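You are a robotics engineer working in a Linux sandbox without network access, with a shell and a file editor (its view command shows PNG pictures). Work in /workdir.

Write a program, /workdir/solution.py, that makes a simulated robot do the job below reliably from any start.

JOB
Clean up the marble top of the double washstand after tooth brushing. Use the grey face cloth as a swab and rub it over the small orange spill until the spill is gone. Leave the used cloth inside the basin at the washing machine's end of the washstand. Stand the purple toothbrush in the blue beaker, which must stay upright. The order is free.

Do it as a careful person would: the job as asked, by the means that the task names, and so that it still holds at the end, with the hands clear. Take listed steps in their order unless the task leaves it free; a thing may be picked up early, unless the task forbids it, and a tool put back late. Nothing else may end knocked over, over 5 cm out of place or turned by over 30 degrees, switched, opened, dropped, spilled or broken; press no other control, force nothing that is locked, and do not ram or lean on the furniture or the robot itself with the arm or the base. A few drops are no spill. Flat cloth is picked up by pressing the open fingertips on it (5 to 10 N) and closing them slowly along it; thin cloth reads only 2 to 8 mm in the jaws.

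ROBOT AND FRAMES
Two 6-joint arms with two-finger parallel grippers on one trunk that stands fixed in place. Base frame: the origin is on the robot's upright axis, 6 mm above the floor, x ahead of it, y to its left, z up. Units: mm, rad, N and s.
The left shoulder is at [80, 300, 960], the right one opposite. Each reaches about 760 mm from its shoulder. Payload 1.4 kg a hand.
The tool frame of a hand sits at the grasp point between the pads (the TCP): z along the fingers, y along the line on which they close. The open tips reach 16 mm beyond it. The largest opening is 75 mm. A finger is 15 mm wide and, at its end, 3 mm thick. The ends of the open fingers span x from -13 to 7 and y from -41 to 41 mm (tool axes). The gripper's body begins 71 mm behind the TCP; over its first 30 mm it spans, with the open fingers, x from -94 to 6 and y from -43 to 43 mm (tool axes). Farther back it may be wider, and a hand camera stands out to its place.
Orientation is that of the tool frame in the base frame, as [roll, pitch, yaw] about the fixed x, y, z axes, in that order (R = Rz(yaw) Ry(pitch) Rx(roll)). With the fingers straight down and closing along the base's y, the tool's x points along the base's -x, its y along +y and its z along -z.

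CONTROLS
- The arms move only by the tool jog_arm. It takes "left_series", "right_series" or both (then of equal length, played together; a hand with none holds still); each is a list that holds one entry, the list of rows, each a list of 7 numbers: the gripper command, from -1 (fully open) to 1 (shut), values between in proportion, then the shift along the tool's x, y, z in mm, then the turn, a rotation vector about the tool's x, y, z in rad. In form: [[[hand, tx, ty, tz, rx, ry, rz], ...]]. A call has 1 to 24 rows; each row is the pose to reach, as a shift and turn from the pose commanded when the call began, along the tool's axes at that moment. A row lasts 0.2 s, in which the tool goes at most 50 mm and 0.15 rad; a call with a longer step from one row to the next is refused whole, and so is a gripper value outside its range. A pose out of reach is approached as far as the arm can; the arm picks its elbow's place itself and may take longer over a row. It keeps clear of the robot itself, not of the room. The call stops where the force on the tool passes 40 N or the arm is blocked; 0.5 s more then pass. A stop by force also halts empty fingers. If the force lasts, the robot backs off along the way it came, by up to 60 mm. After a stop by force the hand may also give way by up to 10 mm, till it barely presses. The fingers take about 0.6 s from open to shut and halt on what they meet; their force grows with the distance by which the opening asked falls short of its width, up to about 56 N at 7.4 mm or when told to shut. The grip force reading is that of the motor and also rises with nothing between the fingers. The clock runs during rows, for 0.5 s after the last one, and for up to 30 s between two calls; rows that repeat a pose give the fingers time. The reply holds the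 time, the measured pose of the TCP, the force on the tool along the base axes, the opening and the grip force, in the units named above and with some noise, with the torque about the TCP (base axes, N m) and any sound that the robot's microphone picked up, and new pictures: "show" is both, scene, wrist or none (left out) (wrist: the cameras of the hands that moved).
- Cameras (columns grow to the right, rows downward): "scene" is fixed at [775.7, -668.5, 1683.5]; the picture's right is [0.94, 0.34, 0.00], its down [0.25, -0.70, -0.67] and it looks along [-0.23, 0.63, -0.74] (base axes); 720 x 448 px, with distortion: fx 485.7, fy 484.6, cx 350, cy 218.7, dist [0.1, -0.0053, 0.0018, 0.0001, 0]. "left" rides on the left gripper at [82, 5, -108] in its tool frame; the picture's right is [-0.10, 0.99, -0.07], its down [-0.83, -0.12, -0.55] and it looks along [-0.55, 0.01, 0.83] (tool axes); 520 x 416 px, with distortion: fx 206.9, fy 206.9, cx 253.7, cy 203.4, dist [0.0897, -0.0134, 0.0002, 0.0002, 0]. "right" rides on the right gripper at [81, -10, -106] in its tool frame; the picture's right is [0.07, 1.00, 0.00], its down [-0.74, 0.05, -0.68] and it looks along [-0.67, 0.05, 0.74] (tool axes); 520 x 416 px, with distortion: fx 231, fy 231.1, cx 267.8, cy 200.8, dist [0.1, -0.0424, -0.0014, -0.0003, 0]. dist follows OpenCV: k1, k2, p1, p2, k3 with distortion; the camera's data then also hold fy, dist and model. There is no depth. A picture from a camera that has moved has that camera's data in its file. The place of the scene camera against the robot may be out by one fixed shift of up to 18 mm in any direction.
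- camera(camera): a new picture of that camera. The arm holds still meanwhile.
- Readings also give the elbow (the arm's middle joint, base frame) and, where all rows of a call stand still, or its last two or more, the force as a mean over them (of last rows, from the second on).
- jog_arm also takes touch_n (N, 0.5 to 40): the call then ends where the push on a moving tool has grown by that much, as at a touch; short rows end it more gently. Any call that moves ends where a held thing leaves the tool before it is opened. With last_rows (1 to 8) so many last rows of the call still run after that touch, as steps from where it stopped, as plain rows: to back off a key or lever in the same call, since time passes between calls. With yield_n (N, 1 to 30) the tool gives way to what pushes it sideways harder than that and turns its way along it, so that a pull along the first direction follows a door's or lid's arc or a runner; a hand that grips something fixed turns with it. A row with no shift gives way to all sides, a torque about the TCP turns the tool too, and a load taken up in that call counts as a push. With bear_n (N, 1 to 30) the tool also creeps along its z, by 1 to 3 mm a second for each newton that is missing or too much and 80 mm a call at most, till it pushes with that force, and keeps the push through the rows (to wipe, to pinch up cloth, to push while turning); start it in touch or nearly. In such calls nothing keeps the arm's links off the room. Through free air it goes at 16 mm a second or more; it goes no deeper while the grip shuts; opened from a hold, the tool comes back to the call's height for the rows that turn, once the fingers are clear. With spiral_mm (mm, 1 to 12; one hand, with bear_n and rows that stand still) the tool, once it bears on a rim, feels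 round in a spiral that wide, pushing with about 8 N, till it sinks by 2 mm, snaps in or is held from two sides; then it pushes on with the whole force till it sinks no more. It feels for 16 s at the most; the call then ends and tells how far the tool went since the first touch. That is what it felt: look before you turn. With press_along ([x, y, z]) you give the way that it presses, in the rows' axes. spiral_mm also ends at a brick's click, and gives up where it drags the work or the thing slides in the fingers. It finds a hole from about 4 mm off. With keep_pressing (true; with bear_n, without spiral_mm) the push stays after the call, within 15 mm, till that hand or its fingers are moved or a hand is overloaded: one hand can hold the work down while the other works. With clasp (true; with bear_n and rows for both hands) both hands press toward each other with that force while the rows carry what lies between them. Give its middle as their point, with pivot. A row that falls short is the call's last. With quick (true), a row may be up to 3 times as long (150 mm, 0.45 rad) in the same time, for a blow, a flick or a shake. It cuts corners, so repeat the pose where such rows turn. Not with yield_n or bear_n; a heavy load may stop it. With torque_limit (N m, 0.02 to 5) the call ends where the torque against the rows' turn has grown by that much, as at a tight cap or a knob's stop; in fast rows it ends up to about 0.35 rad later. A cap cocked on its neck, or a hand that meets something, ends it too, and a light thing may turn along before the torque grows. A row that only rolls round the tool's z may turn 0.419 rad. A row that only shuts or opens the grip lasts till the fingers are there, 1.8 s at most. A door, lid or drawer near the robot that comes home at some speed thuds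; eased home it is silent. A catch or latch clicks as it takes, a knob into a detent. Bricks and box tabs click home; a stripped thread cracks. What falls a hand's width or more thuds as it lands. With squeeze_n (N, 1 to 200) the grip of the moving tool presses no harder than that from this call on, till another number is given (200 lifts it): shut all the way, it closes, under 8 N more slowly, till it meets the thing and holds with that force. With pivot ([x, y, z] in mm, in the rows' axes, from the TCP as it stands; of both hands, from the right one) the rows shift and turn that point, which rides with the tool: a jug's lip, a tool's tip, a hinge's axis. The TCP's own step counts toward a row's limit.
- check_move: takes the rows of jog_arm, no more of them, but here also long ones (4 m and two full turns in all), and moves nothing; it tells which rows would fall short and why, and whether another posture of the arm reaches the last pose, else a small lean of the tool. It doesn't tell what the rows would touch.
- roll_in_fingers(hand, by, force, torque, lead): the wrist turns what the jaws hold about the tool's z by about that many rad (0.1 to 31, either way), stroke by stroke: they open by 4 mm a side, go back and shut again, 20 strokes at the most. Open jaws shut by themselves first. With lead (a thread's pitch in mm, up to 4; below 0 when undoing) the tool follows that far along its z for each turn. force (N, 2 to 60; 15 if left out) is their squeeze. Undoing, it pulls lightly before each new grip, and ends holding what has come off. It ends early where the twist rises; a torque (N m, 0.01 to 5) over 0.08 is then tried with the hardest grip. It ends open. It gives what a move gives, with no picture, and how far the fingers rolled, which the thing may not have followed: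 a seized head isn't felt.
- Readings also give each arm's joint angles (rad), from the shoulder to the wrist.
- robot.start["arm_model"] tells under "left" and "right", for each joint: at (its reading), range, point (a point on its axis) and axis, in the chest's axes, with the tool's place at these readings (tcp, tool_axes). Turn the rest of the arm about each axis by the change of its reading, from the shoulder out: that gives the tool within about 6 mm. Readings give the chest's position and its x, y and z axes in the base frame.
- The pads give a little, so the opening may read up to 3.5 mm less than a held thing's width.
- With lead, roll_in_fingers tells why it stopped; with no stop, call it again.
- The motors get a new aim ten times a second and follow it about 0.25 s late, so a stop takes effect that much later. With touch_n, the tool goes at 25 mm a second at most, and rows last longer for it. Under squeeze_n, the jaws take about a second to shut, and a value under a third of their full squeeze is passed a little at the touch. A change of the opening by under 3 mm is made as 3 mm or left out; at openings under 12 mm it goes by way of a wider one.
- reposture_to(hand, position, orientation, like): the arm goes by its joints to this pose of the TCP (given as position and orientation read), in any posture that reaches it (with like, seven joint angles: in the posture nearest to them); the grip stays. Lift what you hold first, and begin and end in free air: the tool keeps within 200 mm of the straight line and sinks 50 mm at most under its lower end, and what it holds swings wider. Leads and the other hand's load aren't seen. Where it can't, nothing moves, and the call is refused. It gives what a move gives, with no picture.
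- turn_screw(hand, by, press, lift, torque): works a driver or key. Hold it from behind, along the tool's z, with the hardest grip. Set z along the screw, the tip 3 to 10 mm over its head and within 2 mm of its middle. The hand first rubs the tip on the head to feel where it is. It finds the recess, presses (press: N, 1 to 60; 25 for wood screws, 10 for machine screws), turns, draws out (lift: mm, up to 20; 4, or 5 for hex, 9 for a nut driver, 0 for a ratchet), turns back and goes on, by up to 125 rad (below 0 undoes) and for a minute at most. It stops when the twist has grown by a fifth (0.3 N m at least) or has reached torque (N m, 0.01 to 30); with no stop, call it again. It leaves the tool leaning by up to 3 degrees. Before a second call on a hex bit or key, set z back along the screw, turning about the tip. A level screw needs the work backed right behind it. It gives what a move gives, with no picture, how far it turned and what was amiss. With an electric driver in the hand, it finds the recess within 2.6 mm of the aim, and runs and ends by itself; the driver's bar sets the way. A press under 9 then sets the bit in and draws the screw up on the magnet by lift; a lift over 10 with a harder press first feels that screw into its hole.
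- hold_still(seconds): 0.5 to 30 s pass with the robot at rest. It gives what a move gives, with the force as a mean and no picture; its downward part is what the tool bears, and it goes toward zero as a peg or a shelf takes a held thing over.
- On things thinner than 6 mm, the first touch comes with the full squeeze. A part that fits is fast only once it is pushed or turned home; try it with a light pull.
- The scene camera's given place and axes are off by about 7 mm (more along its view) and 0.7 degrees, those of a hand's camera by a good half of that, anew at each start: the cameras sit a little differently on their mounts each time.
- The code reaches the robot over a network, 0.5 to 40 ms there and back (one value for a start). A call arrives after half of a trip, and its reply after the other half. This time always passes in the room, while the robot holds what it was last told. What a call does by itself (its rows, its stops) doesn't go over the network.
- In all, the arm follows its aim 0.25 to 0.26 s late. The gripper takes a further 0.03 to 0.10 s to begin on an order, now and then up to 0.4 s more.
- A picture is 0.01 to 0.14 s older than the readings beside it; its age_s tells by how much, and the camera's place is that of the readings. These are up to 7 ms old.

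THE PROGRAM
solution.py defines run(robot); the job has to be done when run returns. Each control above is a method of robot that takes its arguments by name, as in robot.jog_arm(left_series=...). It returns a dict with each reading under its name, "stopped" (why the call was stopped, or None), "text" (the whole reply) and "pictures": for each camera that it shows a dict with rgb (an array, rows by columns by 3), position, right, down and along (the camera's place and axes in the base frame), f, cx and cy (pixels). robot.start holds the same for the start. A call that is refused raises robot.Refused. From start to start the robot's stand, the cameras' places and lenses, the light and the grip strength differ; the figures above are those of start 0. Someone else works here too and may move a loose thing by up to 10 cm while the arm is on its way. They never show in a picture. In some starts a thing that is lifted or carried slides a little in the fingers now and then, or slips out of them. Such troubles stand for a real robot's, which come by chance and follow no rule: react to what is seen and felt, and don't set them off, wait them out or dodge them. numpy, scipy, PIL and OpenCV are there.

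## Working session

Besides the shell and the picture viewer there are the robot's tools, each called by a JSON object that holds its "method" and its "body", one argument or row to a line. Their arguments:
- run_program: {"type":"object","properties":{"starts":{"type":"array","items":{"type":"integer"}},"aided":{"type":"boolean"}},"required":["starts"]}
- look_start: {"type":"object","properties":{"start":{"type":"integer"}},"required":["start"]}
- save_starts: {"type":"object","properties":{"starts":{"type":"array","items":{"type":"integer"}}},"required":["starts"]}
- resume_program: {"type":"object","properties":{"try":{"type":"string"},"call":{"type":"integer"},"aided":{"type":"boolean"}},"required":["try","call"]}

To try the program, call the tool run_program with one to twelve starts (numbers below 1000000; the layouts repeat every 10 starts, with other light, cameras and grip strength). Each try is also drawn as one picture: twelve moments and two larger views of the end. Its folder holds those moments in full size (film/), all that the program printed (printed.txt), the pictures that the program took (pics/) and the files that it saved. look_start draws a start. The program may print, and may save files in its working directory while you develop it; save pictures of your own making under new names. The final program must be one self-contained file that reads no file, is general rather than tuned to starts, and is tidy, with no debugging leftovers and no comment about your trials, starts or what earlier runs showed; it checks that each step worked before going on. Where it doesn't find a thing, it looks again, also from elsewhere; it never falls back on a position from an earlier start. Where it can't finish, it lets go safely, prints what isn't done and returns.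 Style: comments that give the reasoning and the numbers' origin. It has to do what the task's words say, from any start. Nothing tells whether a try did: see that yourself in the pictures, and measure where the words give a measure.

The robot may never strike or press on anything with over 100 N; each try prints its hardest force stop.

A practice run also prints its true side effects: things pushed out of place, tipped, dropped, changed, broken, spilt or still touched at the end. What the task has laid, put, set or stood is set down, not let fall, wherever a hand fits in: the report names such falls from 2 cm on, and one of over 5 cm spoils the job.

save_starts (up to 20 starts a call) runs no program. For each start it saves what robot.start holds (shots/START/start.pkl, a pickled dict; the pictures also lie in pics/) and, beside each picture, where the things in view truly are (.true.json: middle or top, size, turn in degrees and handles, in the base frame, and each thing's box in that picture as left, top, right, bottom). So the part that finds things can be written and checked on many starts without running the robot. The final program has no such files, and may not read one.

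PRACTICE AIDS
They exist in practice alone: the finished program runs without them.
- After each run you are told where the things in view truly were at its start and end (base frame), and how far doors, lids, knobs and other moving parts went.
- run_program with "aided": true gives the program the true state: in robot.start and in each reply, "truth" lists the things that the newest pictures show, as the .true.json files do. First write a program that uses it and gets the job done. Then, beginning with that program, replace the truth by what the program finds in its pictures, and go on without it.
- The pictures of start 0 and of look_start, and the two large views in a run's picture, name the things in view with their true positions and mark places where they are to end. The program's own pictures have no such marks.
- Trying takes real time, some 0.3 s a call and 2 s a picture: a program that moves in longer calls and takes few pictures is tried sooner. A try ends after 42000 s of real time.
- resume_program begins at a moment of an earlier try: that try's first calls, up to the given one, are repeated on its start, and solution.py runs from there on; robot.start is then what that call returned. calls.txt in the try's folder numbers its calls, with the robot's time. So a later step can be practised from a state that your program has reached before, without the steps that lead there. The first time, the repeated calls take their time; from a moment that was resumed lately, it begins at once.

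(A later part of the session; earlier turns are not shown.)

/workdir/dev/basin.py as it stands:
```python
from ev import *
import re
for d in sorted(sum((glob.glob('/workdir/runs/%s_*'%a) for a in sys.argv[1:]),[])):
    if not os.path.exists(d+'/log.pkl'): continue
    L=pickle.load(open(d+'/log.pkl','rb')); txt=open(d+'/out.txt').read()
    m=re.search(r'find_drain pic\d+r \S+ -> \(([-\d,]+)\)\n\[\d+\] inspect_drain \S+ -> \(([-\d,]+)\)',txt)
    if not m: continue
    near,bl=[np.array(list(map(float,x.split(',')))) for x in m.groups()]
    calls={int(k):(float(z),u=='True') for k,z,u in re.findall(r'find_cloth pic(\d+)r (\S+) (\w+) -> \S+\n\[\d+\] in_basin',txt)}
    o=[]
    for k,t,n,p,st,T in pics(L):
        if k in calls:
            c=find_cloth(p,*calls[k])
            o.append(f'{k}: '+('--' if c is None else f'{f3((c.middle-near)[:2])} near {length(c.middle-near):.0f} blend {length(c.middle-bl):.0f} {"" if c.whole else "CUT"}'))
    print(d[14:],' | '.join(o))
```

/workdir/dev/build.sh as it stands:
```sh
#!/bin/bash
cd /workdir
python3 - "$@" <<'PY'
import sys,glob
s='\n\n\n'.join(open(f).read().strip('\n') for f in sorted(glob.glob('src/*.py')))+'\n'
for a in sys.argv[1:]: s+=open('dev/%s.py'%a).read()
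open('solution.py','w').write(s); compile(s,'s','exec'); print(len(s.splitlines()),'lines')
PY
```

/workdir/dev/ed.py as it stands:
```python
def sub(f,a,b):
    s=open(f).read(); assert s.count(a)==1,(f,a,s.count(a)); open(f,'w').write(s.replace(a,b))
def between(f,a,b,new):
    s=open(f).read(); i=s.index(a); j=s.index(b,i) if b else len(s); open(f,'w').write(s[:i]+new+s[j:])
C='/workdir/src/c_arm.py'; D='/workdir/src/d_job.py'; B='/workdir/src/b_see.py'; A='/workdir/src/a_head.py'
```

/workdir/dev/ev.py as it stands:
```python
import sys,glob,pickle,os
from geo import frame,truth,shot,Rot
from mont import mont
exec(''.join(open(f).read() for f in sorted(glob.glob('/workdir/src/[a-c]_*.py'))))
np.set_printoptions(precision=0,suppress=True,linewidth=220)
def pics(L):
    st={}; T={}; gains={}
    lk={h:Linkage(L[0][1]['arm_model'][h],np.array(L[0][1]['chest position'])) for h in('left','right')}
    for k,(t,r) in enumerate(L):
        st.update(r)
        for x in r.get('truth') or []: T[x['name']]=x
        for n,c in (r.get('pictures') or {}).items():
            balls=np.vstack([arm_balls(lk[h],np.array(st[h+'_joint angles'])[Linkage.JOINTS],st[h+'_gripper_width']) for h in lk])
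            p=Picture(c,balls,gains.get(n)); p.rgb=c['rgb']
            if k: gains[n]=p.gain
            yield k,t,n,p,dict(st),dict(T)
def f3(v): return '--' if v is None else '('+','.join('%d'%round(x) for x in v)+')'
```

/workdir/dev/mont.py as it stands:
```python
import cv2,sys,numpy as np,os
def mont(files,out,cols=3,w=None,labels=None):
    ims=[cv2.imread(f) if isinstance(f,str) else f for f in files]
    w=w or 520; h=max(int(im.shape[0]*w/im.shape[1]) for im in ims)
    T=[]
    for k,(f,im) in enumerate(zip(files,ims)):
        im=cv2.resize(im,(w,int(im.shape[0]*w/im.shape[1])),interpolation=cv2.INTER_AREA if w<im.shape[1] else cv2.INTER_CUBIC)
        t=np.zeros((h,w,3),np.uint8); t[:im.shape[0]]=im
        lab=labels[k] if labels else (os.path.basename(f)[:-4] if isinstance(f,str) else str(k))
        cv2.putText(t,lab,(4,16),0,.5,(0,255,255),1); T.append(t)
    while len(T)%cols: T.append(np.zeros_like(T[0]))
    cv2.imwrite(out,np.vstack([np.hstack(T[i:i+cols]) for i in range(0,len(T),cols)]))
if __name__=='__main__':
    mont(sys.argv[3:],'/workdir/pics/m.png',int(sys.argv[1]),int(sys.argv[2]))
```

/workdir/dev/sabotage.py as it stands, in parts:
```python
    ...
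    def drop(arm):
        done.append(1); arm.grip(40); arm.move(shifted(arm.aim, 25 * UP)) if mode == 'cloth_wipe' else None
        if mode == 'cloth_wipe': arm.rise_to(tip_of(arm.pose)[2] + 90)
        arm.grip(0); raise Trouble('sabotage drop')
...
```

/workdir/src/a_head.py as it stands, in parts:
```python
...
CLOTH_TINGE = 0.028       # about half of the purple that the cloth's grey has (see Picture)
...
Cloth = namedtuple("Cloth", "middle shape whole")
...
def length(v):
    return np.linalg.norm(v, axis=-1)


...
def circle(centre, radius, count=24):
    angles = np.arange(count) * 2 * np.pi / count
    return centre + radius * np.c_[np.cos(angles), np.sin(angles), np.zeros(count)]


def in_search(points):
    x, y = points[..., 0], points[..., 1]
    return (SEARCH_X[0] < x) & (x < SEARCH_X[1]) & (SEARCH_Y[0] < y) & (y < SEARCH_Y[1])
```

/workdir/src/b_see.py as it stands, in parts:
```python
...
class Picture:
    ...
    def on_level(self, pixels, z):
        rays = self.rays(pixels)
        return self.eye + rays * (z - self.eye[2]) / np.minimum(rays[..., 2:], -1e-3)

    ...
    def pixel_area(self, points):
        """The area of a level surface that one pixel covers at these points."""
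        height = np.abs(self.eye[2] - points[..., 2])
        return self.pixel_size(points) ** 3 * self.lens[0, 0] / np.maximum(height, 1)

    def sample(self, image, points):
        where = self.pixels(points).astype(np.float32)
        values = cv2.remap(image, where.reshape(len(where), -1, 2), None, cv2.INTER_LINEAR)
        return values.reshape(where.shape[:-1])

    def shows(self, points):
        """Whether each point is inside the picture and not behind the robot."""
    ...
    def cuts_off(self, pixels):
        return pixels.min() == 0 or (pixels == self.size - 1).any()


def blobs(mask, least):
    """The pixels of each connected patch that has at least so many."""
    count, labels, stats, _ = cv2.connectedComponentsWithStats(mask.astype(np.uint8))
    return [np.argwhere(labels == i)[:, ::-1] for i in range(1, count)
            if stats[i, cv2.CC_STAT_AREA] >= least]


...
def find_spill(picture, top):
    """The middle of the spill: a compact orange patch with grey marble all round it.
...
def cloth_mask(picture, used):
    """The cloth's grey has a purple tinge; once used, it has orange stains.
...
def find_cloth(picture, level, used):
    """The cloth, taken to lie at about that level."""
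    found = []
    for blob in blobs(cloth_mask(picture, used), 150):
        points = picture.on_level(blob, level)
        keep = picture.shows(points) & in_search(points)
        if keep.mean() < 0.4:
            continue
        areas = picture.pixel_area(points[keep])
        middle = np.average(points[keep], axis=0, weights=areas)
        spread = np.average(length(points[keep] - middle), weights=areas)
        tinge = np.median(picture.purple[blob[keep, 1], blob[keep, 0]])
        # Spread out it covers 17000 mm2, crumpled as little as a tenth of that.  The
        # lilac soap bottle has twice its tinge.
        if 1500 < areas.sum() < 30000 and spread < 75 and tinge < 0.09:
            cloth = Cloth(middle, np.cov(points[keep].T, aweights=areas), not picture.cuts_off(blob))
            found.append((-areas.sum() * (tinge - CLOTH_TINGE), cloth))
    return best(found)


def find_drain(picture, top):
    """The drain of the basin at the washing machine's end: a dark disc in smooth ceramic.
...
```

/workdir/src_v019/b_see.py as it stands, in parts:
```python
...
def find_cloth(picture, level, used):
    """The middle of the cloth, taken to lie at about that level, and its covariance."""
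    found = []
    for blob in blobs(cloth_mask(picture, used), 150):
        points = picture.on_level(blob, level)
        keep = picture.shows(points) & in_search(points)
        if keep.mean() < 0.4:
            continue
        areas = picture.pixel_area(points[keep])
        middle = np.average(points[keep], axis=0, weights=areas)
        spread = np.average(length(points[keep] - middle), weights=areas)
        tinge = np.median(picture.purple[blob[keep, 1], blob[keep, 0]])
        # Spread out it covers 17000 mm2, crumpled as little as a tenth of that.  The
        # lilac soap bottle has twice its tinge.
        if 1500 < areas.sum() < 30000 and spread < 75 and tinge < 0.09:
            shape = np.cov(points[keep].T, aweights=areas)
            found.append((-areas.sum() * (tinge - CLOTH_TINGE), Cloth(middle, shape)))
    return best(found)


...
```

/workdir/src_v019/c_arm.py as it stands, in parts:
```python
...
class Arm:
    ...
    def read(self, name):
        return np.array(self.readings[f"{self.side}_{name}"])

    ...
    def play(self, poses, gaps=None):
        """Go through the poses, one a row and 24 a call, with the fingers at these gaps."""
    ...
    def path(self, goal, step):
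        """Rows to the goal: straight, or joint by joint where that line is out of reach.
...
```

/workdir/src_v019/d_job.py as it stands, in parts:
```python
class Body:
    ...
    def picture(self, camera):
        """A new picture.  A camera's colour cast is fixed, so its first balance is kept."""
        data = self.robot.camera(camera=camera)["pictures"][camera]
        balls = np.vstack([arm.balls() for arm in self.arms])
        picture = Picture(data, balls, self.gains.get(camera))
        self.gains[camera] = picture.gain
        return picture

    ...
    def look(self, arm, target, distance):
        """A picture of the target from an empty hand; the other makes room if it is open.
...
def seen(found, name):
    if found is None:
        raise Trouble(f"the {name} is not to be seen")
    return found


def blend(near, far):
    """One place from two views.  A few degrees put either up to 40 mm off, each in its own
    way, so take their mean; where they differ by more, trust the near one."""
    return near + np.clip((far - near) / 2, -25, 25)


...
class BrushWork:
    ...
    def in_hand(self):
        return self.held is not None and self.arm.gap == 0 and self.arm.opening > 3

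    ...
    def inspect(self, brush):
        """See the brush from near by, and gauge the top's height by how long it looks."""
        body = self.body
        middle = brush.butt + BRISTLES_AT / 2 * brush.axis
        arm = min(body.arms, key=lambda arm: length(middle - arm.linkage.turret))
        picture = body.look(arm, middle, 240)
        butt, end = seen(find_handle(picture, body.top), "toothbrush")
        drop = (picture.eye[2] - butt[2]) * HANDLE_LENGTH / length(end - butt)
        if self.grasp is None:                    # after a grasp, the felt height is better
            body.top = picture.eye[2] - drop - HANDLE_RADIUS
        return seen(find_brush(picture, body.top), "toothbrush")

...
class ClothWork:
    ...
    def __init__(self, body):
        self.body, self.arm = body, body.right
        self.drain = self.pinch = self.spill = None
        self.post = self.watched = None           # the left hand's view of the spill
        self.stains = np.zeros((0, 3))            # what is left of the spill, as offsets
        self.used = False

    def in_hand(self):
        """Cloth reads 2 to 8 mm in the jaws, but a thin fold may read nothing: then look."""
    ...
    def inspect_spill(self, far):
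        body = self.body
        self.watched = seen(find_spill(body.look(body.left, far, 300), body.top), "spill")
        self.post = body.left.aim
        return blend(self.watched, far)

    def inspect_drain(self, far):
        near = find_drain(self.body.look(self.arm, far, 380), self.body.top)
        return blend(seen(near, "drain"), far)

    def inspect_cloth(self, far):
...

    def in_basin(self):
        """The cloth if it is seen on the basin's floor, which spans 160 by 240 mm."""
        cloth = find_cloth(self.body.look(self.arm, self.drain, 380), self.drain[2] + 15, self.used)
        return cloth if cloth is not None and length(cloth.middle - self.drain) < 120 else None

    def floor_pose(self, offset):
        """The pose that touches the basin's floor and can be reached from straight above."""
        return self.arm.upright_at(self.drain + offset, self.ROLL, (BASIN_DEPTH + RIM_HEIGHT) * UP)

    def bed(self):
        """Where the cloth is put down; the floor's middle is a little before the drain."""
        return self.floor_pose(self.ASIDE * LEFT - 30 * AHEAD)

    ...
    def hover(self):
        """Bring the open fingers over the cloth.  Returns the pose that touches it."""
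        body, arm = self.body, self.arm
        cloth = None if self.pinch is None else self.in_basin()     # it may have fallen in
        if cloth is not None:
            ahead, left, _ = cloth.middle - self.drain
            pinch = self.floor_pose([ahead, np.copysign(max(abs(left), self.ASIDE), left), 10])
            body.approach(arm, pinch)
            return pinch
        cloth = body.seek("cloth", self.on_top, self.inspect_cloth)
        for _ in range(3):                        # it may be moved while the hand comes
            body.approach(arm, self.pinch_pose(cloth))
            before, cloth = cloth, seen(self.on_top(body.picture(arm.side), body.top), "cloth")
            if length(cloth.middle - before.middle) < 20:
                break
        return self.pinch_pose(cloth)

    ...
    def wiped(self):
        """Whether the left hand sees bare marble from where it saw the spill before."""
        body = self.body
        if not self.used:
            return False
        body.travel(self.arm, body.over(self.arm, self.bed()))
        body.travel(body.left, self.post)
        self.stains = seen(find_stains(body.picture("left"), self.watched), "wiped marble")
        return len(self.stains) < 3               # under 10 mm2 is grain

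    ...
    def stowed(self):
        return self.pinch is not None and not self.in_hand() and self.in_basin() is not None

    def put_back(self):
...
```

```bash
cd /workdir/dev && python3 - <<'EOF'
from ed import *
sub(B,'''            cloth = Cloth(middle, np.cov(points[keep].T, aweights=areas), not picture.cuts_off(blob))
            found.append((-areas.sum() * (tinge - CLOTH_TINGE), cloth))
''','''            shape = np.cov(points[keep].T, aweights=areas)
            found.append((-areas.sum() * (tinge - CLOTH_TINGE),
                          Cloth(middle, shape, not picture.cuts_off(blob))))
''')
sub(D,'''        self.drain = self.pinch = self.spill = None
        self.post = self.watched = None           # the left hand's view of the spill
''','''        self.drain = self.pinch = self.spill = None
        # Later looks count from where the same hand saw these, so that its error cancels.
        self.drain_seen = self.spill_seen = None
        self.post = None                          # from where the left hand saw the spill
''')
sub(D,'''        self.watched = seen(find_spill(body.look(body.left, far, 300), body.top), "spill")
        self.post = body.left.aim
        return blend(self.watched, far)
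''','''        self.spill_seen = seen(find_spill(body.look(body.left, far, 300), body.top), "spill")
        self.post = body.left.aim
        return blend(self.spill_seen, far)
''')
sub(D,'''        near = find_drain(self.body.look(self.arm, far, 380), self.body.top)
        return blend(seen(near, "drain"), far)
''','''        body = self.body
        self.drain_seen = seen(find_drain(body.look(self.arm, far, 380), body.top), "drain")
        return blend(self.drain_seen, far)
''')
between(D,'''    def in_basin(self):''','''    def floor_pose(''','''    def in_basin(self):
        """The cloth's offset from the drain if it is seen down in the basin.

        On the near rim it shows in almost the same line, but runs out of the picture.  On
        the other rims it seems to be over 300 mm away.
        """
        cloth = find_cloth(self.body.look(self.arm, self.drain, 380), self.drain[2] + 15, self.used)
        if cloth is None or not cloth.whole or length(cloth.middle - self.drain_seen) > 170:
            return None
        return cloth.middle - self.drain_seen

''')
sub(D,'''        cloth = None if self.pinch is None else self.in_basin()     # it may have fallen in
        if cloth is not None:
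            ahead, left, _ = cloth.middle - self.drain
''','''        offset = None if self.pinch is None else self.in_basin()    # it may have fallen in
        if offset is not None:
            ahead, left, _ = offset
''')
sub(D,'''self.watched), "wiped marble")''','''self.spill_seen), "wiped marble")''')
sub(D,'''        return self.pinch is not None and not self.in_hand() and self.in_basin() is not None
''','''        """Whether the cloth's middle is seen over the basin's floor of 160 by 240 mm."""
        if self.pinch is None or self.in_hand():
            return False
        offset = self.in_basin()
        return offset is not None and -100 < offset[0] < 60 and abs(offset[1]) < 120
''')
EOF
grep -n watched ../src/*.py *.py; cat sabotage.py modes.py; awk 'length>100{print FILENAME": "FNR}' ../src/*.py
```

```text
def sabotage(px):
    # which test: by the scene camera's place, which tells the start
    import zlib
    mode = MODES.get(int(round(px.start['pictures']['scene']['position'][0] * 10)))
    print('SAB', mode)
    done = []
    def drop(arm):
        done.append(1); arm.grip(40); arm.move(shifted(arm.aim, 25 * UP)) if mode == 'cloth_wipe' else None
        if mode == 'cloth_wipe': arm.rise_to(tip_of(arm.pose)[2] + 90)
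        arm.grip(0); raise Trouble('sabotage drop')
    play = Arm.play
    def p(s, poses, gaps=None):
        t = px.tag[-1]
        if not done and gaps is None and s.gap == 0:
            cloth = 'wipe' in px.tag or 'wiped' in px.tag
            if mode == 'cloth_lift' and cloth and t == 'pick_up': play(s, poses[:5]); drop(s)
            if mode == 'cloth_carry' and t == 'wipe': play(s, poses[:len(poses) // 3]); drop(s)
            if mode == 'cloth_carry2' and t == 'wipe': play(s, poses[:2 * len(poses) // 3]); drop(s)
            if mode == 'cloth_wipe' and len(poses) > 100: play(s, poses[:20]); drop(s)
            if mode == 'cloth_basin' and len(poses) > 100: return play(s, poses[:6])
            if mode == 'cloth_basin' and t == 'wiped' and length((poses[-1].p - s.aim.p) * FLAT) > 100: play(s, poses); drop(s)
            if mode == 'brush_mid' and t == 'line_up': play(s, poses[:len(poses) // 2]); drop(s)
            if mode == 'brush_stage' and t == 'line_up': play(s, poses); drop(s)
        return play(s, poses, gaps)
    Arm.play = p
    G = globals()
    if mode == 'blind':
        for n in ('find_brush', 'find_beaker', 'find_spill', 'find_drain', 'find_cloth'):
            G[n] = (lambda f: lambda pic, *a: None if pic.cam == 'scene' else f(pic, *a))(G[n])
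    if mode == 'giveup':
        def fail(*a): raise Trouble('sabotage')
        BrushWork.gauge = fail; ClothWork.stow = fail
# usage: modes.py start:mode ...   writes dev/_modes.py
import sys,pickle
M={int(round(pickle.load(open('/workdir/shots/%s/start.pkl'%a.split(':')[0],'rb'))['pictures']['scene']['position'][0]*10)):a.split(':')[1] for a in sys.argv[1:]}
open('/workdir/dev/_modes.py','w').write('\nMODES=%r\n'%M); print(M)
```

```bash
cd /workdir/dev && python3 - <<'EOF'
from ed import *
sub('sabotage.py',"""            if mode == 'cloth_carry' and""","""            if mode == 'cloth_high' and cloth and t == 'pick_up': play(s, poses); drop(s)
            if mode == 'cloth_carry' and""")
EOF
ls ../shots | tr '\n' ' '; python3 modes.py 10:cloth_high 17:cloth_high 14:cloth_basin 12:cloth_lift && ./build.sh _modes sabotage tracer
```

```text
0 1 10 11 12 13 14 15 16 17 18 19 2 20 21 22 23 24 25 26 27 28 29 3 30 31 32 33 34 35 36 37 38 39 4 5 6 7 8 9 {8267: 'cloth_high', 9372: 'cloth_high', 6589: 'cloth_basin', 6492: 'cloth_lift'}
1274 lines
```

{"method": "run_program", "body": {
  "starts": [10,17,14,12,42]
}}

```text
start 10: the program ran to its end; ended at 193 s after 136 calls; force stops 0; side effects: none; picture: runs/020_start10/film.png
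truly, at the start (base frame, mm): grey face cloth middle [441.0, -315.0, 862.0], its own corners [[398.0, -251.0, 824.0], [398.0, -382.0, 823.0], [509.0, -373.0, 871.0], [502.0, -244.0, 871.0]], 75% lying open; right basin top [654.0, -308.0, 738.0], turned -87.0 degrees; toothbrush middle [410.0, 174.0, 867.0], turned -89.0 degrees; rinsing beaker middle [739.0, 83.0, 912.0], turned -72.0 degrees; right basin stopper middle [674.0, -307.0, 751.0], slid to 15.0 (shut 0.0, open 15.0); top vanity drawer middle [576.0, 68.0, 745.0], slid to 0.0 (shut 0.0, open 336.0); left basin stopper middle [637.0, 462.0, 751.0], slid to 15.0 (shut 0.0, open 15.0); right basin tap lever middle [806.0, -322.0, 1000.0], turned to -0.0 degrees (shut 0.0, open 28.0)
truly, at the end (base frame, mm): grey face cloth middle [636.0, -236.0, 755.0], its own corners [[640.0, -308.0, 737.0], [654.0, -273.0, 739.0], [634.0, -195.0, 751.0], [638.0, -209.0, 747.0]], 27% lying open; right basin top [654.0, -308.0, 738.0], turned -87.0 degrees; toothbrush middle [717.0, 92.0, 943.0], turned 158.0 degrees; rinsing beaker middle [739.0, 83.0, 912.0], turned -72.0 degrees
truly, parts that move: right basin stopper slides from 0 (shut) to 15 (open) mm: 15 at the start, 15 to 15 on the way, 15 at the end; top vanity drawer slides from 0 (shut) to 336 (open) mm: 0 at the start, 0 to 0 on the way, 0 at the end; left basin stopper slides from 0 (shut) to 15 (open) mm: 15 at the start, 15 to 15 on the way, 15 at the end; right basin tap lever turns from 0 (shut) to 28 (open) degrees: -0 at the start, -0 to -0 on the way, -0 at the end; second vanity drawer slides from 0 (shut) to 336 (open) mm: 0 at the start, 0 to 0 on the way, 0 at the end; left basin tap lever turns from 0 (shut) to 28 (open) degrees: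 -0 at the start, -0 to -0 on the way, -0 at the end; lavender soap pump slides from 0 (shut) to 12 (open) mm: -0 at the start, -0 to -0 on the way, -0 at the end; left basin tap head turns from -60 (shut) to 60 (open) degrees: 58 at the start, 58 to 58 on the way, 58 at the end
SAB cloth_high
Trouble: sabotage drop.

start 17: the program ran to its end; ended at 292 s after 195 calls; force stops 0; side effects: none; picture: runs/020_start17/film.png
truly, at the start (base frame, mm): grey face cloth middle [450.0, -222.0, 860.0], its own corners [[417.0, -153.0, 822.0], [397.0, -282.0, 821.0], [508.0, -291.0, 869.0], [521.0, -162.0, 870.0]], 75% lying open; right basin top [661.0, -248.0, 737.0], turned -96.0 degrees; toothbrush middle [514.0, 272.0, 866.0], turned -81.0 degrees; rinsing beaker middle [795.0, 117.0, 910.0], turned -93.0 degrees; right basin stopper middle [681.0, -251.0, 749.0], slid to 15.0 (shut 0.0, open 15.0); top vanity drawer middle [641.0, 135.0, 743.0], slid to 0.0 (shut 0.0, open 336.0); right basin tap lever middle [810.0, -285.0, 998.0], turned to -0.0 degrees (shut 0.0, open 28.0); second vanity drawer middle [632.0, 136.0, 560.0], slid to 0.0 (shut 0.0, open 336.0)
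truly, at the end (base frame, mm): grey face cloth middle [626.0, -189.0, 754.0], its own corners [[638.0, -210.0, 746.0], [657.0, -233.0, 749.0], [611.0, -152.0, 758.0], [587.0, -164.0, 759.0]], 28% lying open; right basin top [661.0, -248.0, 737.0], turned -96.0 degrees; toothbrush middle [768.0, 123.0, 947.0], turned 162.0 degrees; rinsing beaker middle [795.0, 117.0, 910.0], turned -93.0 degrees
truly, parts that move: right basin stopper slides from 0 (shut) to 15 (open) mm: 15 at the start, 15 to 15 on the way, 15 at the end; top vanity drawer slides from 0 (shut) to 336 (open) mm: 0 at the start, 0 to 0 on the way, 0 at the end; right basin tap lever turns from 0 (shut) to 28 (open) degrees: -0 at the start, -0 to -0 on the way, -0 at the end; second vanity drawer slides from 0 (shut) to 336 (open) mm: 0 at the start, 0 to 0 on the way, 0 at the end; left basin stopper slides from 0 (shut) to 15 (open) mm: 15 at the start, 15 to 15 on the way, 15 at the end; lavender soap pump slides from 0 (shut) to 12 (open) mm: -0 at the start, -0 to -0 on the way, -0 at the end; left basin tap head turns from -60 (shut) to 60 (open) degrees: 58 at the start, 58 to 58 on the way, 58 at the end; right basin tap head turns from -60 (shut) to 60 (open) degrees: 22 at the start, 22 to 22 on the way, 22 at the end
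SAB cloth_high
Trouble: sabotage drop.
Trouble: the cloth is not to be seen.
Trouble: the cloth is not to be seen.
Not done: the cloth is not seen in the basin.

start 14: the program ran to its end; ended at 221 s after 140 calls; force stops 0; side effects: none; picture: runs/020_start14/film.png
truly, at the start (base frame, mm): grey face cloth middle [378.0, -247.0, 873.0], its own corners [[335.0, -184.0, 834.0], [333.0, -314.0, 834.0], [445.0, -307.0, 881.0], [439.0, -178.0, 882.0]], 75% lying open; right basin top [590.0, -243.0, 749.0], turned -88.0 degrees; toothbrush middle [352.0, 238.0, 878.0], turned -90.0 degrees; rinsing beaker middle [678.0, 157.0, 923.0], turned -99.0 degrees; top vanity drawer middle [515.0, 134.0, 756.0], slid to 0.0 (shut 0.0, open 336.0); right basin stopper middle [610.0, -242.0, 761.0], slid to 15.0 (shut 0.0, open 15.0); second vanity drawer middle [506.0, 134.0, 572.0], slid to 0.0 (shut 0.0, open 336.0)
truly, at the end (base frame, mm): grey face cloth middle [589.0, -213.0, 764.0], its own corners [[545.0, -275.0, 752.0], [640.0, -233.0, 753.0], [607.0, -132.0, 759.0], [554.0, -161.0, 756.0]], 48% lying open; right basin top [590.0, -243.0, 749.0], turned -88.0 degrees; toothbrush middle [654.0, 160.0, 953.0], turned 172.0 degrees; rinsing beaker middle [678.0, 157.0, 923.0], turned -98.0 degrees; top vanity drawer middle [515.0, 134.0, 756.0], slid to 0.0 (shut 0.0, open 336.0)
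truly, parts that move: top vanity drawer slides from 0 (shut) to 336 (open) mm: 0 at the start, 0 to 0 on the way, 0 at the end; right basin stopper slides from 0 (shut) to 15 (open) mm: 15 at the start, 15 to 15 on the way, 15 at the end; second vanity drawer slides from 0 (shut) to 336 (open) mm: 0 at the start, 0 to 0 on the way, 0 at the end; right basin tap lever turns from 0 (shut) to 28 (open) degrees: -0 at the start, -0 to -0 on the way, -0 at the end; left basin stopper slides from 0 (shut) to 15 (open) mm: 15 at the start, 15 to 15 on the way, 15 at the end; right basin tap head turns from -60 (shut) to 60 (open) degrees: 22 at the start, 22 to 22 on the way, 22 at the end; lavender soap pump slides from 0 (shut) to 12 (open) mm: -0 at the start, -0 to -0 on the way, -0 at the end; left basin tap head turns from -60 (shut) to 60 (open) degrees: 58 at the start, 58 to 58 on the way, 58 at the end
SAB cloth_basin
Trouble: sabotage drop.

start 12: the program ran to its end; ended at 209 s after 146 calls; force stops 0; side effects: none; picture: runs/020_start12/film.png
truly, at the start (base frame, mm): grey face cloth middle [429.0, -365.0, 863.0], its own corners [[391.0, -299.0, 825.0], [381.0, -429.0, 824.0], [493.0, -429.0, 872.0], [496.0, -300.0, 872.0]], 75% lying open; right basin top [642.0, -375.0, 739.0], turned -92.0 degrees; toothbrush middle [436.0, 103.0, 868.0], turned -87.0 degrees; rinsing beaker middle [754.0, -19.0, 913.0], turned -93.0 degrees; right basin stopper middle [662.0, -375.0, 752.0], slid to 15.0 (shut 0.0, open 15.0); left basin stopper middle [683.0, 394.0, 752.0], slid to 15.0 (shut 0.0, open 15.0); top vanity drawer middle [592.0, 6.0, 746.0], slid to 0.0 (shut 0.0, open 336.0); right basin tap lever middle [793.0, -400.0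, 1001.0], turned to -0.0 degrees (shut 0.0, open 28.0)
truly, at the end (base frame, mm): grey face cloth middle [615.0, -319.0, 761.0], its own corners [[608.0, -394.0, 740.0], [633.0, -383.0, 736.0], [653.0, -239.0, 757.0], [600.0, -317.0, 744.0]], 35% lying open; right basin top [642.0, -375.0, 739.0], turned -92.0 degrees; toothbrush middle [732.0, -28.0, 943.0], turned -159.0 degrees; rinsing beaker middle [754.0, -19.0, 913.0], turned -93.0 degrees
truly, parts that move: right basin stopper slides from 0 (shut) to 15 (open) mm: 15 at the start, 15 to 15 on the way, 15 at the end; left basin stopper slides from 0 (shut) to 15 (open) mm: 15 at the start, 15 to 15 on the way, 15 at the end; top vanity drawer slides from 0 (shut) to 336 (open) mm: 0 at the start, 0 to 0 on the way, 0 at the end; right basin tap lever turns from 0 (shut) to 28 (open) degrees: -0 at the start, -0 to -0 on the way, -0 at the end; left basin tap lever turns from 0 (shut) to 28 (open) degrees: -0 at the start, -0 to -0 on the way, -0 at the end; second vanity drawer slides from 0 (shut) to 336 (open) mm: 0 at the start, 0 to 0 on the way, 0 at the end; lavender soap pump slides from 0 (shut) to 12 (open) mm: -0 at the start, -0 to -0 on the way, -0 at the end; right basin tap head turns from -60 (shut) to 60 (open) degrees: 22 at the start, 22 to 22 on the way, 22 at the end
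SAB cloth_lift
Trouble: sabotage drop.
Trouble: the cloth was lost on the way to the spill.

start 42: the program ran to its end; ended at 172 s after 116 calls; force stops 0; side effects: none; picture: runs/020_start42/film.png
truly, at the start (base frame, mm): grey face cloth middle [429.0, -365.0, 863.0], its own corners [[391.0, -299.0, 825.0], [381.0, -429.0, 824.0], [493.0, -429.0, 872.0], [496.0, -300.0, 872.0]], 75% lying open; right basin top [642.0, -375.0, 739.0], turned -92.0 degrees; toothbrush middle [436.0, 103.0, 868.0], turned -87.0 degrees; rinsing beaker middle [754.0, -19.0, 913.0], turned -93.0 degrees; right basin stopper middle [662.0, -375.0, 752.0], slid to 15.0 (shut 0.0, open 15.0); left basin stopper middle [683.0, 394.0, 752.0], slid to 15.0 (shut 0.0, open 15.0); top vanity drawer middle [592.0, 6.0, 746.0], slid to 0.0 (shut 0.0, open 336.0); right basin tap lever middle [793.0, -400.0, 1001.0], turned to -0.0 degrees (shut 0.0, open 28.0)
truly, at the end (base frame, mm): grey face cloth middle [640.0, -324.0, 756.0], its own corners [[594.0, -384.0, 742.0], [657.0, -401.0, 758.0], [692.0, -265.0, 753.0], [623.0, -253.0, 755.0]], 43% lying open; right basin top [642.0, -375.0, 739.0], turned -92.0 degrees; toothbrush middle [735.0, -4.0, 945.0], turned 159.0 degrees; rinsing beaker middle [754.0, -19.0, 913.0], turned -94.0 degrees
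truly, parts that move: right basin stopper slides from 0 (shut) to 15 (open) mm: 15 at the start, 15 to 15 on the way, 15 at the end; left basin stopper slides from 0 (shut) to 15 (open) mm: 15 at the start, 15 to 15 on the way, 15 at the end; top vanity drawer slides from 0 (shut) to 336 (open) mm: 0 at the start, 0 to 0 on the way, 0 at the end; right basin tap lever turns from 0 (shut) to 28 (open) degrees: -0 at the start, -0 to -0 on the way, -0 at the end; left basin tap lever turns from 0 (shut) to 28 (open) degrees: -0 at the start, -0 to -0 on the way, -0 at the end; second vanity drawer slides from 0 (shut) to 336 (open) mm: 0 at the start, 0 to 0 on the way, 0 at the end; lavender soap pump slides from 0 (shut) to 12 (open) mm: -0 at the start, -0 to -0 on the way, -0 at the end; left basin tap head turns from -60 (shut) to 60 (open) degrees: 58 at the start, 58 to 58 on the way, 58 at the end
SAB None
```

```bash
cd /workdir/dev && python3 basin.py 020; grep -E "find_cloth|in_basin  ->|Trouble|hover  ->|set_down P|inspect_drain \(|find_drain" ../runs/020_start17/out.txt; echo;  grep -E "find_cloth|in_basin  ->|Trouble|hover  ->|set_down P|inspect_drain \(|grip r 0" ../runs/020_start12/out.txt
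```

```text
020_start10 75: (-172,-14) near 173 blend 149 CUT | 135: (-51,71) near 88 blend 86 
020_start12 83: (-119,0) near 120 blend 123 CUT | 145: (-37,88) near 97 blend 100 
020_start14 86: (-24,39) near 48 blend 59  | 139: (-32,26) near 44 blend 47 
020_start17 74: (-115,38) near 122 blend 137 CUT | 170: -- | 172: -- | 182: -- | 184: -- | 194: --
020_start42 115: (-14,45) near 50 blend 49 
[47] find_drain pic47s 858.6 -> (688,-238,738)
[49] find_drain pic49r 858.6 -> (652,-256,738)
[49] inspect_drain (688,-238,738) -> (670,-247,738)
[51] find_cloth pic51s 869.6 False -> C(461,-227,870)
[53] find_cloth pic53r 869.6 False -> C(449,-228,870)
[56] find_cloth pic56r 869.6 False -> C(445,-227,870)
[56] hover  -> P(423,-229,886)
Trouble: sabotage drop.
[74] find_cloth pic74r 752.6 False -> C(537,-218,753)
[74] in_basin  -> --
[76] find_cloth pic76s 869.6 False -> C(461,-241,870)
[78] find_cloth pic78r 869.6 False -> C(449,-236,870)
[81] find_cloth pic81r 869.6 False -> C(455,-234,870)
[81] hover  -> P(436,-235,886)
[167] set_down P(634,-193,752) -> --
[170] find_cloth pic170r 752.6 True -> --
[170] in_basin  -> --
[172] find_cloth pic172r 752.6 True -> --
[172] in_basin  -> --
[174] find_cloth pic174s 869.6 True -> C(307,-296,870)
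[176] find_cloth pic176r 869.6 True -> C(294,-67,870)
[179] find_cloth pic179r 869.6 True -> --
Trouble: the cloth is not to be seen.
[182] find_cloth pic182r 752.6 True -> --
[182] in_basin  -> --
[184] find_cloth pic184r 752.6 True -> --
[184] in_basin  -> --
[186] find_cloth pic186s 869.6 True -> C(292,-278,870)
[188] find_cloth pic188r 869.6 True -> C(286,-53,870)
[191] find_cloth pic191r 869.6 True -> --
Trouble: the cloth is not to be seen.
[194] find_cloth pic194r 752.6 True -> --
[194] in_basin  -> --

[20] grip r 0 -> -- e(-2,2,12) lean 0.25 F(2,0,3) w5.0
[52] inspect_drain (655,-385,744) -> (652,-382,744)
[54] find_cloth pic54s 875.6 False -> C(431,-369,876)
[56] find_cloth pic56r 875.6 False -> C(428,-367,876)
[59] find_cloth pic59r 875.6 False -> C(425,-365,876)
[59] hover  -> P(403,-366,892)
[70] grip r 0 -> -- e(1,-1,21) lean 0.00 F(0,-1,10) w7.1
[71] grip r 0 -> -- e(1,-1,21) lean 0.00 F(0,0,9) w7.1
[74] grip r 0 -> -- e(-2,-2,-7) lean 0.09 F(2,0,0) w0.0
Trouble: sabotage drop.
Trouble: the cloth was lost on the way to the spill.
[83] find_cloth pic83r 758.6 False -> C(530,-379,759)
[83] in_basin  -> --
[85] find_cloth pic85s 875.6 False -> C(434,-373,876)
[87] find_cloth pic87r 875.6 False -> C(432,-370,876)
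[90] find_cloth pic90r 875.6 False -> C(431,-369,876)
[90] hover  -> P(410,-369,892)
[101] grip r 0 -> -- e(1,-1,21) lean 0.00 F(2,-1,10) w2.5
[102] grip r 0 -> -- e(1,-1,21) lean 0.00 F(2,0,10) w2.5
[142] set_down P(618,-327,759) -> --
[145] find_cloth pic145r 758.6 True -> C(612,-291,759)
[145] in_basin  -> (-37,88,15)
```

```bash
cd /workdir/dev && cat > cm.py <<'EOF'
# usage: cm.py run:call,... shows picture, purple map, orange map, cloth mask
from ev import *
ims=[];lab=[]
for a in sys.argv[1:]:
    run,cs=a.split(':'); L=pickle.load(open('/workdir/runs/%s/log.pkl'%run,'rb')); cs=list(map(int,cs.split(',')))
    for k,t,n,p,st,T in pics(L):
        if k in cs:
            g=lambda x,lo,hi: cv2.cvtColor(np.uint8(np.clip((x-lo)/(hi-lo),0,1)*255),cv2.COLOR_GRAY2BGR)
            im=np.uint8(np.clip(p.rgb*p.gain*1.3,0,255))[...,::-1].copy()
            m=cloth_mask(p,True); c=im.copy(); cv2.drawContours(c,cv2.findContours(m,cv2.RETR_LIST,cv2.CHAIN_APPROX_NONE)[0],-1,(0,255,0),1)
            ims+=[c,g(cv2.GaussianBlur(p.purple,(0,0),2),-0.03,0.07),g(cv2.GaussianBlur(p.orange,(0,0),2),-0.2,0.5)]; lab+=[f'{run} {k}','purple -.03...07','orange -.2...5']
mont(ims,'/workdir/pics/m.png',3,520,lab)
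EOF
python3 cm.py 020_start17:170,176,174; grep -E "find_stains|grip r 0|wipe  ->" ../runs/020_start17/out.txt
```

```text
[67] grip r 0 -> -- e(2,-2,25) lean 0.00 F(-1,-1,11) w7.2
[68] grip r 0 -> -- e(2,-2,25) lean 0.00 F(0,-1,12) w7.2
[71] grip r 0 -> -- e(0,0,2) lean 0.15 F(-2,0,-2) w0.0
[92] grip r 0 -> -- e(4,1,25) lean 0.00 F(0,0,11) w3.6
[93] grip r 0 -> -- e(4,1,25) lean 0.00 F(0,0,11) w3.6
[116] wipe  -> --
[120] find_stains pic120l (547,128,859) -> n108(15,-1,0)
[142] wipe  -> --
[146] find_stains pic146l (547,128,859) -> ()
```

View /workdir/pics/m.png

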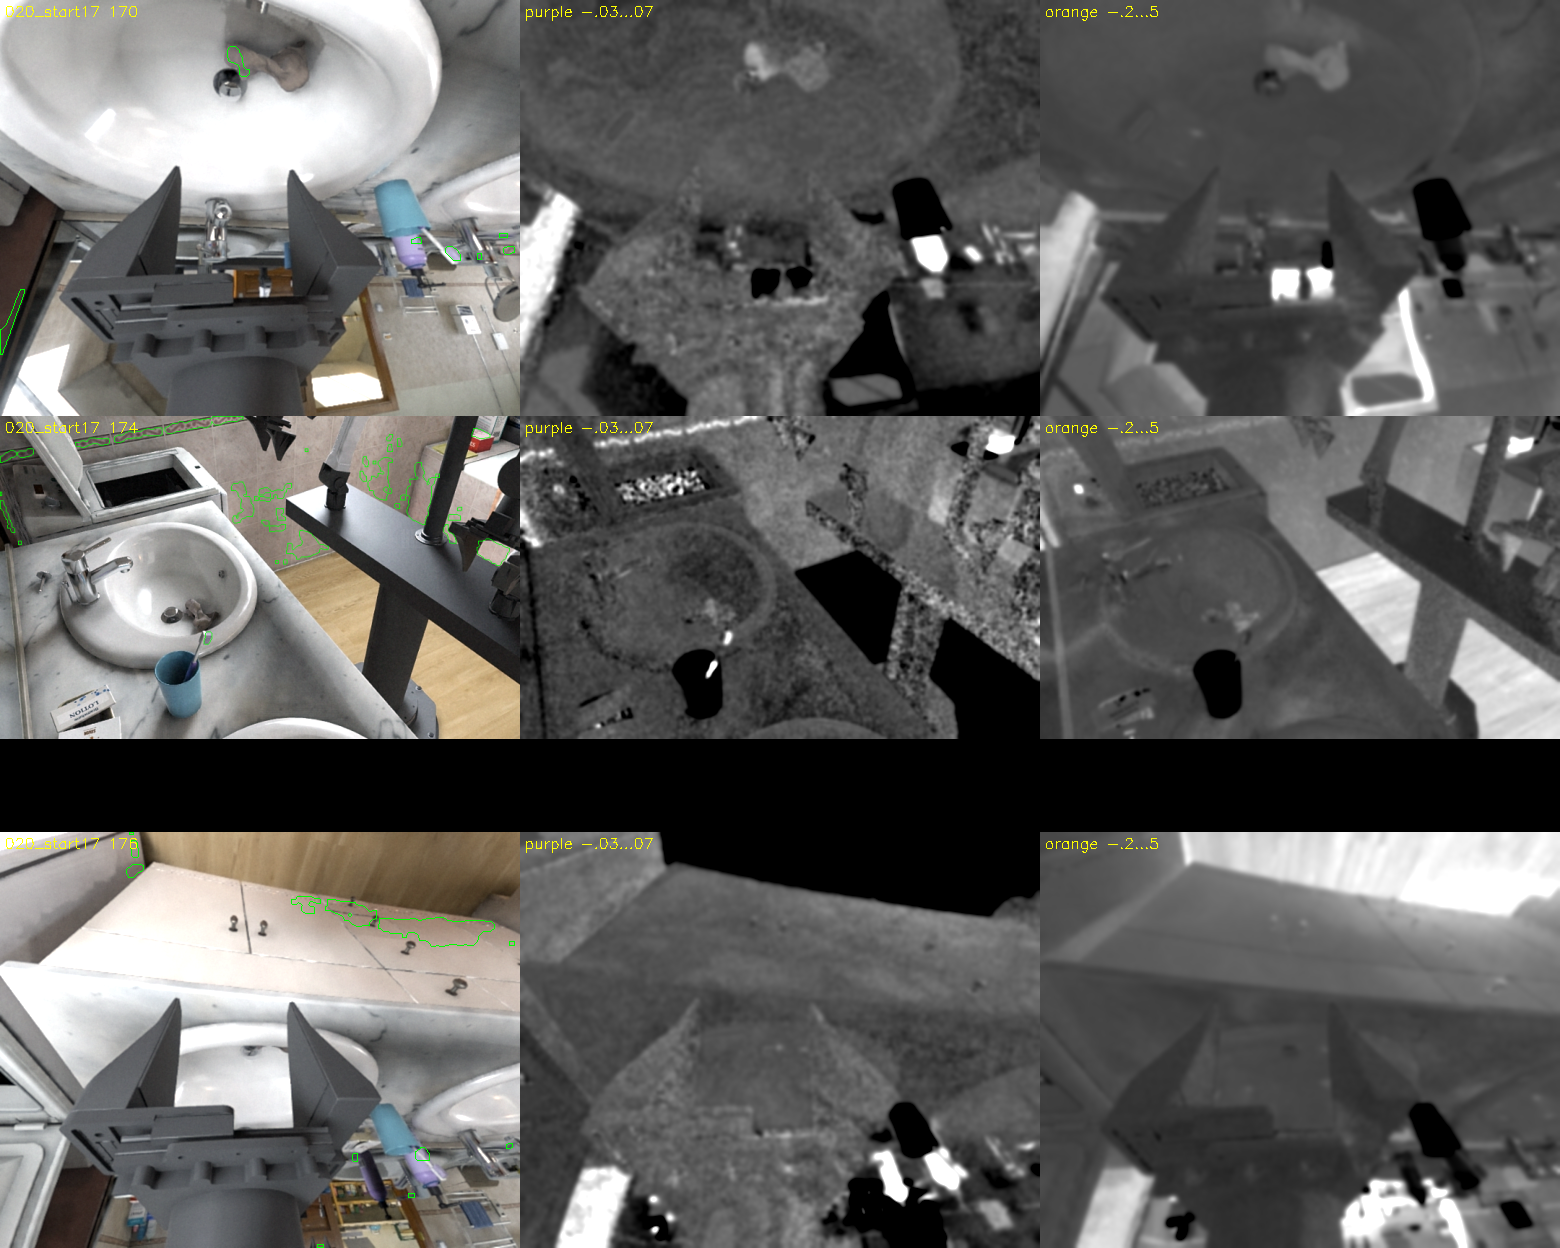

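```bash
cd /workdir/dev && cat geo.py | head -30; nproc; ls -d ../runs/* | wc -l; cat > cl2.py <<'EOF'
# all candidates for a used cloth, with their features
from ev import *
import re
from multiprocessing import Pool
def tintmap(p,a,b):
    purple=cv2.GaussianBlur(p.purple,(0,0),2); orange=cv2.GaussianBlur(p.orange,(0,0),2)
    tint=purple+a*np.maximum(orange-b,0)
    ok=(orange>-0.17)&(orange<0.3)&(cv2.dilate(purple*(orange<0),np.ones((15,15)))<0.13)&(p.light>np.median(p.light)-1.2)
    return tint,cv2.morphologyEx(((tint>CLOTH_TINGE)&ok).astype(np.uint8),cv2.MORPH_OPEN,np.ones((5,5))),purple,orange
def cands(p,level,a,b):
    tint,m,purple,orange=tintmap(p,a,b); out=[]
    for blob in blobs(m,150):
        pts=p.on_level(blob,level); keep=p.shows(pts)&in_search(pts)
        if keep.mean()<0.4: continue
        ar=p.pixel_area(pts[keep]); mid=np.average(pts[keep],axis=0,weights=ar); sp=np.average(length(pts[keep]-mid),weights=ar)
        tg=np.median(tint[blob[keep,1],blob[keep,0]])
        if 1500<ar.sum()<30000 and sp<75 and tg<0.09:
            ring=circle(mid,length(pts[keep]-mid).max()+12)
            sh=p.shows(ring); grey=(np.abs(p.sample(p.orange,ring))<0.1)
            out.append(dict(mid=mid,area=ar.sum(),tg=tg,grey=grey[sh].mean() if sh.any() else -1,sh=sh.mean(),pu=np.median(purple[blob[keep,1],blob[keep,0]]),ora=np.median(orange[blob[keep,1],blob[keep,0]]),cut=p.cuts_off(blob)))
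    return out
def one(d):
    L=pickle.load(open(d+'/log.pkl','rb')); txt=open(d+'/out.txt').read()
    m=re.search(r'inspect_drain \S+ -> \(([-\d,]+)\)',txt)
    if not m: return []
    dr=np.array(list(map(float,m.group(1).split(',')))); top=dr[2]+121
    calls={int(k):(float(z),u=='True',r) for k,z,u,r in re.findall(r'find_cloth pic(\d+)\w (\S+) (\w+) -> (\S+)',txt)}
    first=min([k for k,(t,r) in enumerate(L) if t=='gather'] or [999]); res=[]
    for k,t,n,p,st,T in pics(L):
        if k==0 or (k>first and k not in calls): continue
        lev=calls[k][0] if k in calls else top+11
        res.append((d[14:],k,n,lev,dr,calls.get(k),k>first,[cands(p,lev,a,b) for a,b in((0.1,0.08),(0.25,0.06))]))
    return res
if __name__=='__main__':
    ds=[d for d in sorted(glob.glob('/workdir/runs/01[2-9]_*')+glob.glob('/workdir/runs/02*_*')) if os.path.exists(d+'/log.pkl')]
    R=sum(Pool(4).map(one,ds),[]); pickle.dump(R,open('/tmp/cl2.pkl','wb')); print(len(R))
EOF
time python3 cl2.py && python3 - <<'EOF'
import pickle,numpy as np
R=pickle.load(open('/tmp/cl2.pkl','rb'))
f=lambda c,dr:'(%d,%d) a%d t%.3f g%.2f pu%.3f or%.2f%s'%(*(c['mid']-dr)[:2],c['area'],c['tg'],c['grey'],c['pu'],c['ora'],' CUT'*int(c['cut']))
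for d,k,n,lev,dr,call,late,(old,new) in R:
    if call and call[1]: print(d,k,n[0],'B' if lev<800 else 'T','| old',' ; '.join('a%d'%c['area'] for c in old),'| new',' ; '.join(f(c,dr) for c in new))
EOF
```

```text
import numpy as np, cv2, pickle, json
from scipy.spatial.transform import Rotation as Rot
np.set_printoptions(precision=1, suppress=True, linewidth=200)
def K(c): return np.array([[c['f'],0,c['cx']],[0,c.get('fy',c['f']),c['cy']],[0,0,1.]])
def RC(c): return np.array([c['right'],c['down'],c['along']],float)
def proj(c,P):
    P=(np.atleast_2d(P)-c['position'])@RC(c).T
    return cv2.projectPoints(P,np.zeros(3),np.zeros(3),K(c),np.array(c['dist'],float))[0][:,0]
def ray(c,uv):
    n=cv2.undistortPoints(np.array(uv,float).reshape(-1,1,2),K(c),np.array(c['dist'],float))[:,0]
    return np.c_[n,np.ones(len(n))]@RC(c)
def onz(c,uv,z):
    d=ray(c,uv); return c['position']+d*((z-c['position'][2])/d[:,2:])
def truth(i):
    T={}
    for c in ('scene','left','right'):
        for t in json.load(open(f'/workdir/shots/{i}/pics/000_{c}.true.json'))['things']: T[t['name']]=t
    return T
def shot(i): return pickle.load(open(f'/workdir/shots/{i}/start.pkl','rb'))
def frame(i):
    T=truth(i%10); b=np.array(T['right basin']['top']); a=np.radians(T['right basin']['yaw']+90)
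    z=T['toothbrush']['foot_top_z'][0]
    return np.array([b[0],b[1],z]),Rot.from_euler('z',a).as_matrix()
def ortho(c,o,R,xs,ys,dz=0):
    X,Y=np.meshgrid(xs,ys,indexing='ij'); P=np.stack([X,Y,X*0+dz],-1).reshape(-1,3)@R.T+o
    uv=proj(c,P).reshape(*X.shape,2).astype(np.float32)
    return cv2.remap(c['rgb'],uv[...,0],uv[...,1],cv2.INTER_CUBIC)
2
78
1009
014_start10 96 r B | old a18662 | new (-151,-16) a18662 t0.049 g1.00 pu0.049 or-0.04 CUT
014_start10 98 s T | old a10190 | new (-245,-13) a10190 t0.051 g1.00 pu0.051 or-0.04
014_start10 100 r T | old a11648 | new (-326,166) a1894 t0.043 g0.83 pu0.005 or0.21 CUT ; (-224,-3) a11698 t0.049 g0.75 pu0.049 or-0.03
014_start10 103 r T | old a10965 | new (-240,2) a12227 t0.049 g0.86 pu0.048 or-0.03
014_start10 248 r B | old a4461 | new (-13,74) a5601 t0.039 g1.00 pu0.037 or0.07
015_start11 135 r B | old a13326 | new (-27,74) a13969 t0.058 g1.00 pu0.048 or0.13
015_start12 102 r B | old  | new 
015_start12 104 s T | old a9227 | new (-133,359) a9631 t0.048 g1.00 pu0.039 or0.09
015_start12 106 r T | old a9185 | new (-127,363) a10023 t0.050 g1.00 pu0.040 or0.10
015_start12 109 r T | old a9204 | new (-124,364) a10849 t0.051 g0.94 pu0.040 or0.10
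015_start12 168 r B | old a2130 ; a1524 | new (-42,33) a5021 t0.037 g1.00 pu0.031 or0.08
015_start14 84 r B | old a11357 | new (-4,61) a12096 t0.048 g1.00 pu0.039 or0.03
015_start14 137 r B | old a5645 | new (3,51) a7022 t0.043 g1.00 pu0.035 or0.10
015_start15 137 r B | old a3373 | new (-17,82) a3533 t0.049 g0.88 pu0.043 or0.08
015_start17 145 r B | old a2216 ; a1639 | new (-58,57) a4381 t0.044 g1.00 pu0.038 or0.09
015_start18 135 r B | old a6376 | new (-31,38) a8816 t0.047 g1.00 pu0.037 or0.11
015_start19 123 r B | old a5122 | new (-36,38) a5257 t0.058 g1.00 pu0.047 or0.09
016_start50 117 r B | old a9472 | new (-22,68) a9833 t0.041 g1.00 pu0.038 or0.05
016_start51 110 r B | old a2706 ; a2191 | new (-19,-6) a3032 t0.043 g1.00 pu0.040 or0.08 ; (-41,66) a3568 t0.040 g0.96 pu0.035 or0.08
016_start52 108 r B | old a5570 | new (-23,52) a6751 t0.043 g1.00 pu0.040 or0.08
016_start53 110 r B | old a3122 ; a3052 | new (-36,54) a8059 t0.050 g1.00 pu0.043 or0.12
016_start54 104 r B | old a8843 | new (1,24) a9116 t0.047 g1.00 pu0.040 or0.09
016_start55 110 r B | old a7819 | new (8,40) a10264 t0.043 g1.00 pu0.038 or0.09
016_start56 108 r B | old a7809 | new (-18,45) a8186 t0.061 g1.00 pu0.054 or0.10
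016_start57 115 r B | old a4972 ; a2010 | new (-73,53) a7377 t0.058 g1.00 pu0.051 or0.09
016_start58 157 r B | old a5686 | new (-27,25) a6739 t0.043 g1.00 pu0.033 or0.10
016_start59 109 r B | old a3238 | new (-55,36) a3578 t0.042 g1.00 pu0.035 or0.09
017_start62 115 r B | old a7705 | new (-25,27) a8730 t0.050 g1.00 pu0.038 or0.10
018_start60 110 r B | old a5844 | new (-3,29) a6275 t0.043 g1.00 pu0.041 or0.06
018_start61 107 r B | old a4192 | new (-43,26) a5232 t0.041 g1.00 pu0.037 or0.08
018_start63 109 r B | old a4444 | new (-41,66) a5354 t0.051 g1.00 pu0.044 or0.09
018_start64 106 r B | old a7064 | new (-7,14) a7958 t0.043 g1.00 pu0.040 or0.07
018_start65 107 r B | old a4364 | new (0,34) a7031 t0.048 g1.00 pu0.042 or0.09
018_start66 145 r B | old a5388 | new (-14,44) a7098 t0.053 g1.00 pu0.047 or0.07
018_start67 125 r B | old a7151 | new (-72,50) a8384 t0.049 g1.00 pu0.039 or0.10
018_start68 109 r B | old a5592 | new (-31,52) a7277 t0.043 g1.00 pu0.041 or0.08
018_start69 111 r B | old a5763 | new (-38,45) a5905 t0.062 g1.00 pu0.047 or0.10
018_start73 109 r B | old a7550 | new (-36,52) a8522 t0.054 g1.00 pu0.041 or0.14
018_start77 125 r B | old a4777 | new (-77,58) a7694 t0.048 g1.00 pu0.040 or0.09
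018_start78 114 r B | old a3146 | new (-32,42) a5103 t0.037 g1.00 pu0.031 or0.08
019_start60 166 r B | old a7598 | new (6,31) a8538 t0.043 g1.00 pu0.039 or0.08
020_start10 135 r B | old a1927 ; a6675 | new (-162,-133) a1927 t0.038 g1.00 pu0.038 or0.06 ; (-26,80) a6823 t0.043 g1.00 pu0.041 or0.06
020_start12 145 r B | old a4892 | new (-39,90) a5029 t0.038 g0.92 pu0.036 or0.07
020_start14 86 r B | old a11534 | new (0,58) a12524 t0.047 g1.00 pu0.039 or0.05
020_start14 139 r B | old a7143 | new (-8,47) a8958 t0.042 g1.00 pu0.034 or0.09
020_start17 170 r B | old  | new 
020_start17 172 r B | old  | new 
020_start17 174 s T | old a8976 ; a2519 ; a5372 | new 
020_start17 176 r T | old a3410 | new 
020_start17 179 r T | old  | new (-382,300) a6968 t0.037 g0.73 pu0.013 or0.16 CUT ; (-302,344) a5619 t0.036 g0.47 pu0.012 or0.15
020_start17 182 r B | old  | new 
020_start17 184 r B | old  | new 
020_start17 186 s T | old a8431 ; a1831 ; a4627 | new 
020_start17 188 r T | old a3740 | new (-373,198) a16142 t0.044 g0.82 pu0.014 or0.18 CUT
020_start17 191 r T | old  | new (-307,357) a6418 t0.037 g0.44 pu0.012 or0.16
020_start17 194 r B | old  | new 
020_start42 115 r B | old a9441 | new (-24,39) a9821 t0.055 g1.00 pu0.041 or0.12
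real	0m42.377s
user	1m22.435s
sys	0m1.308s
```

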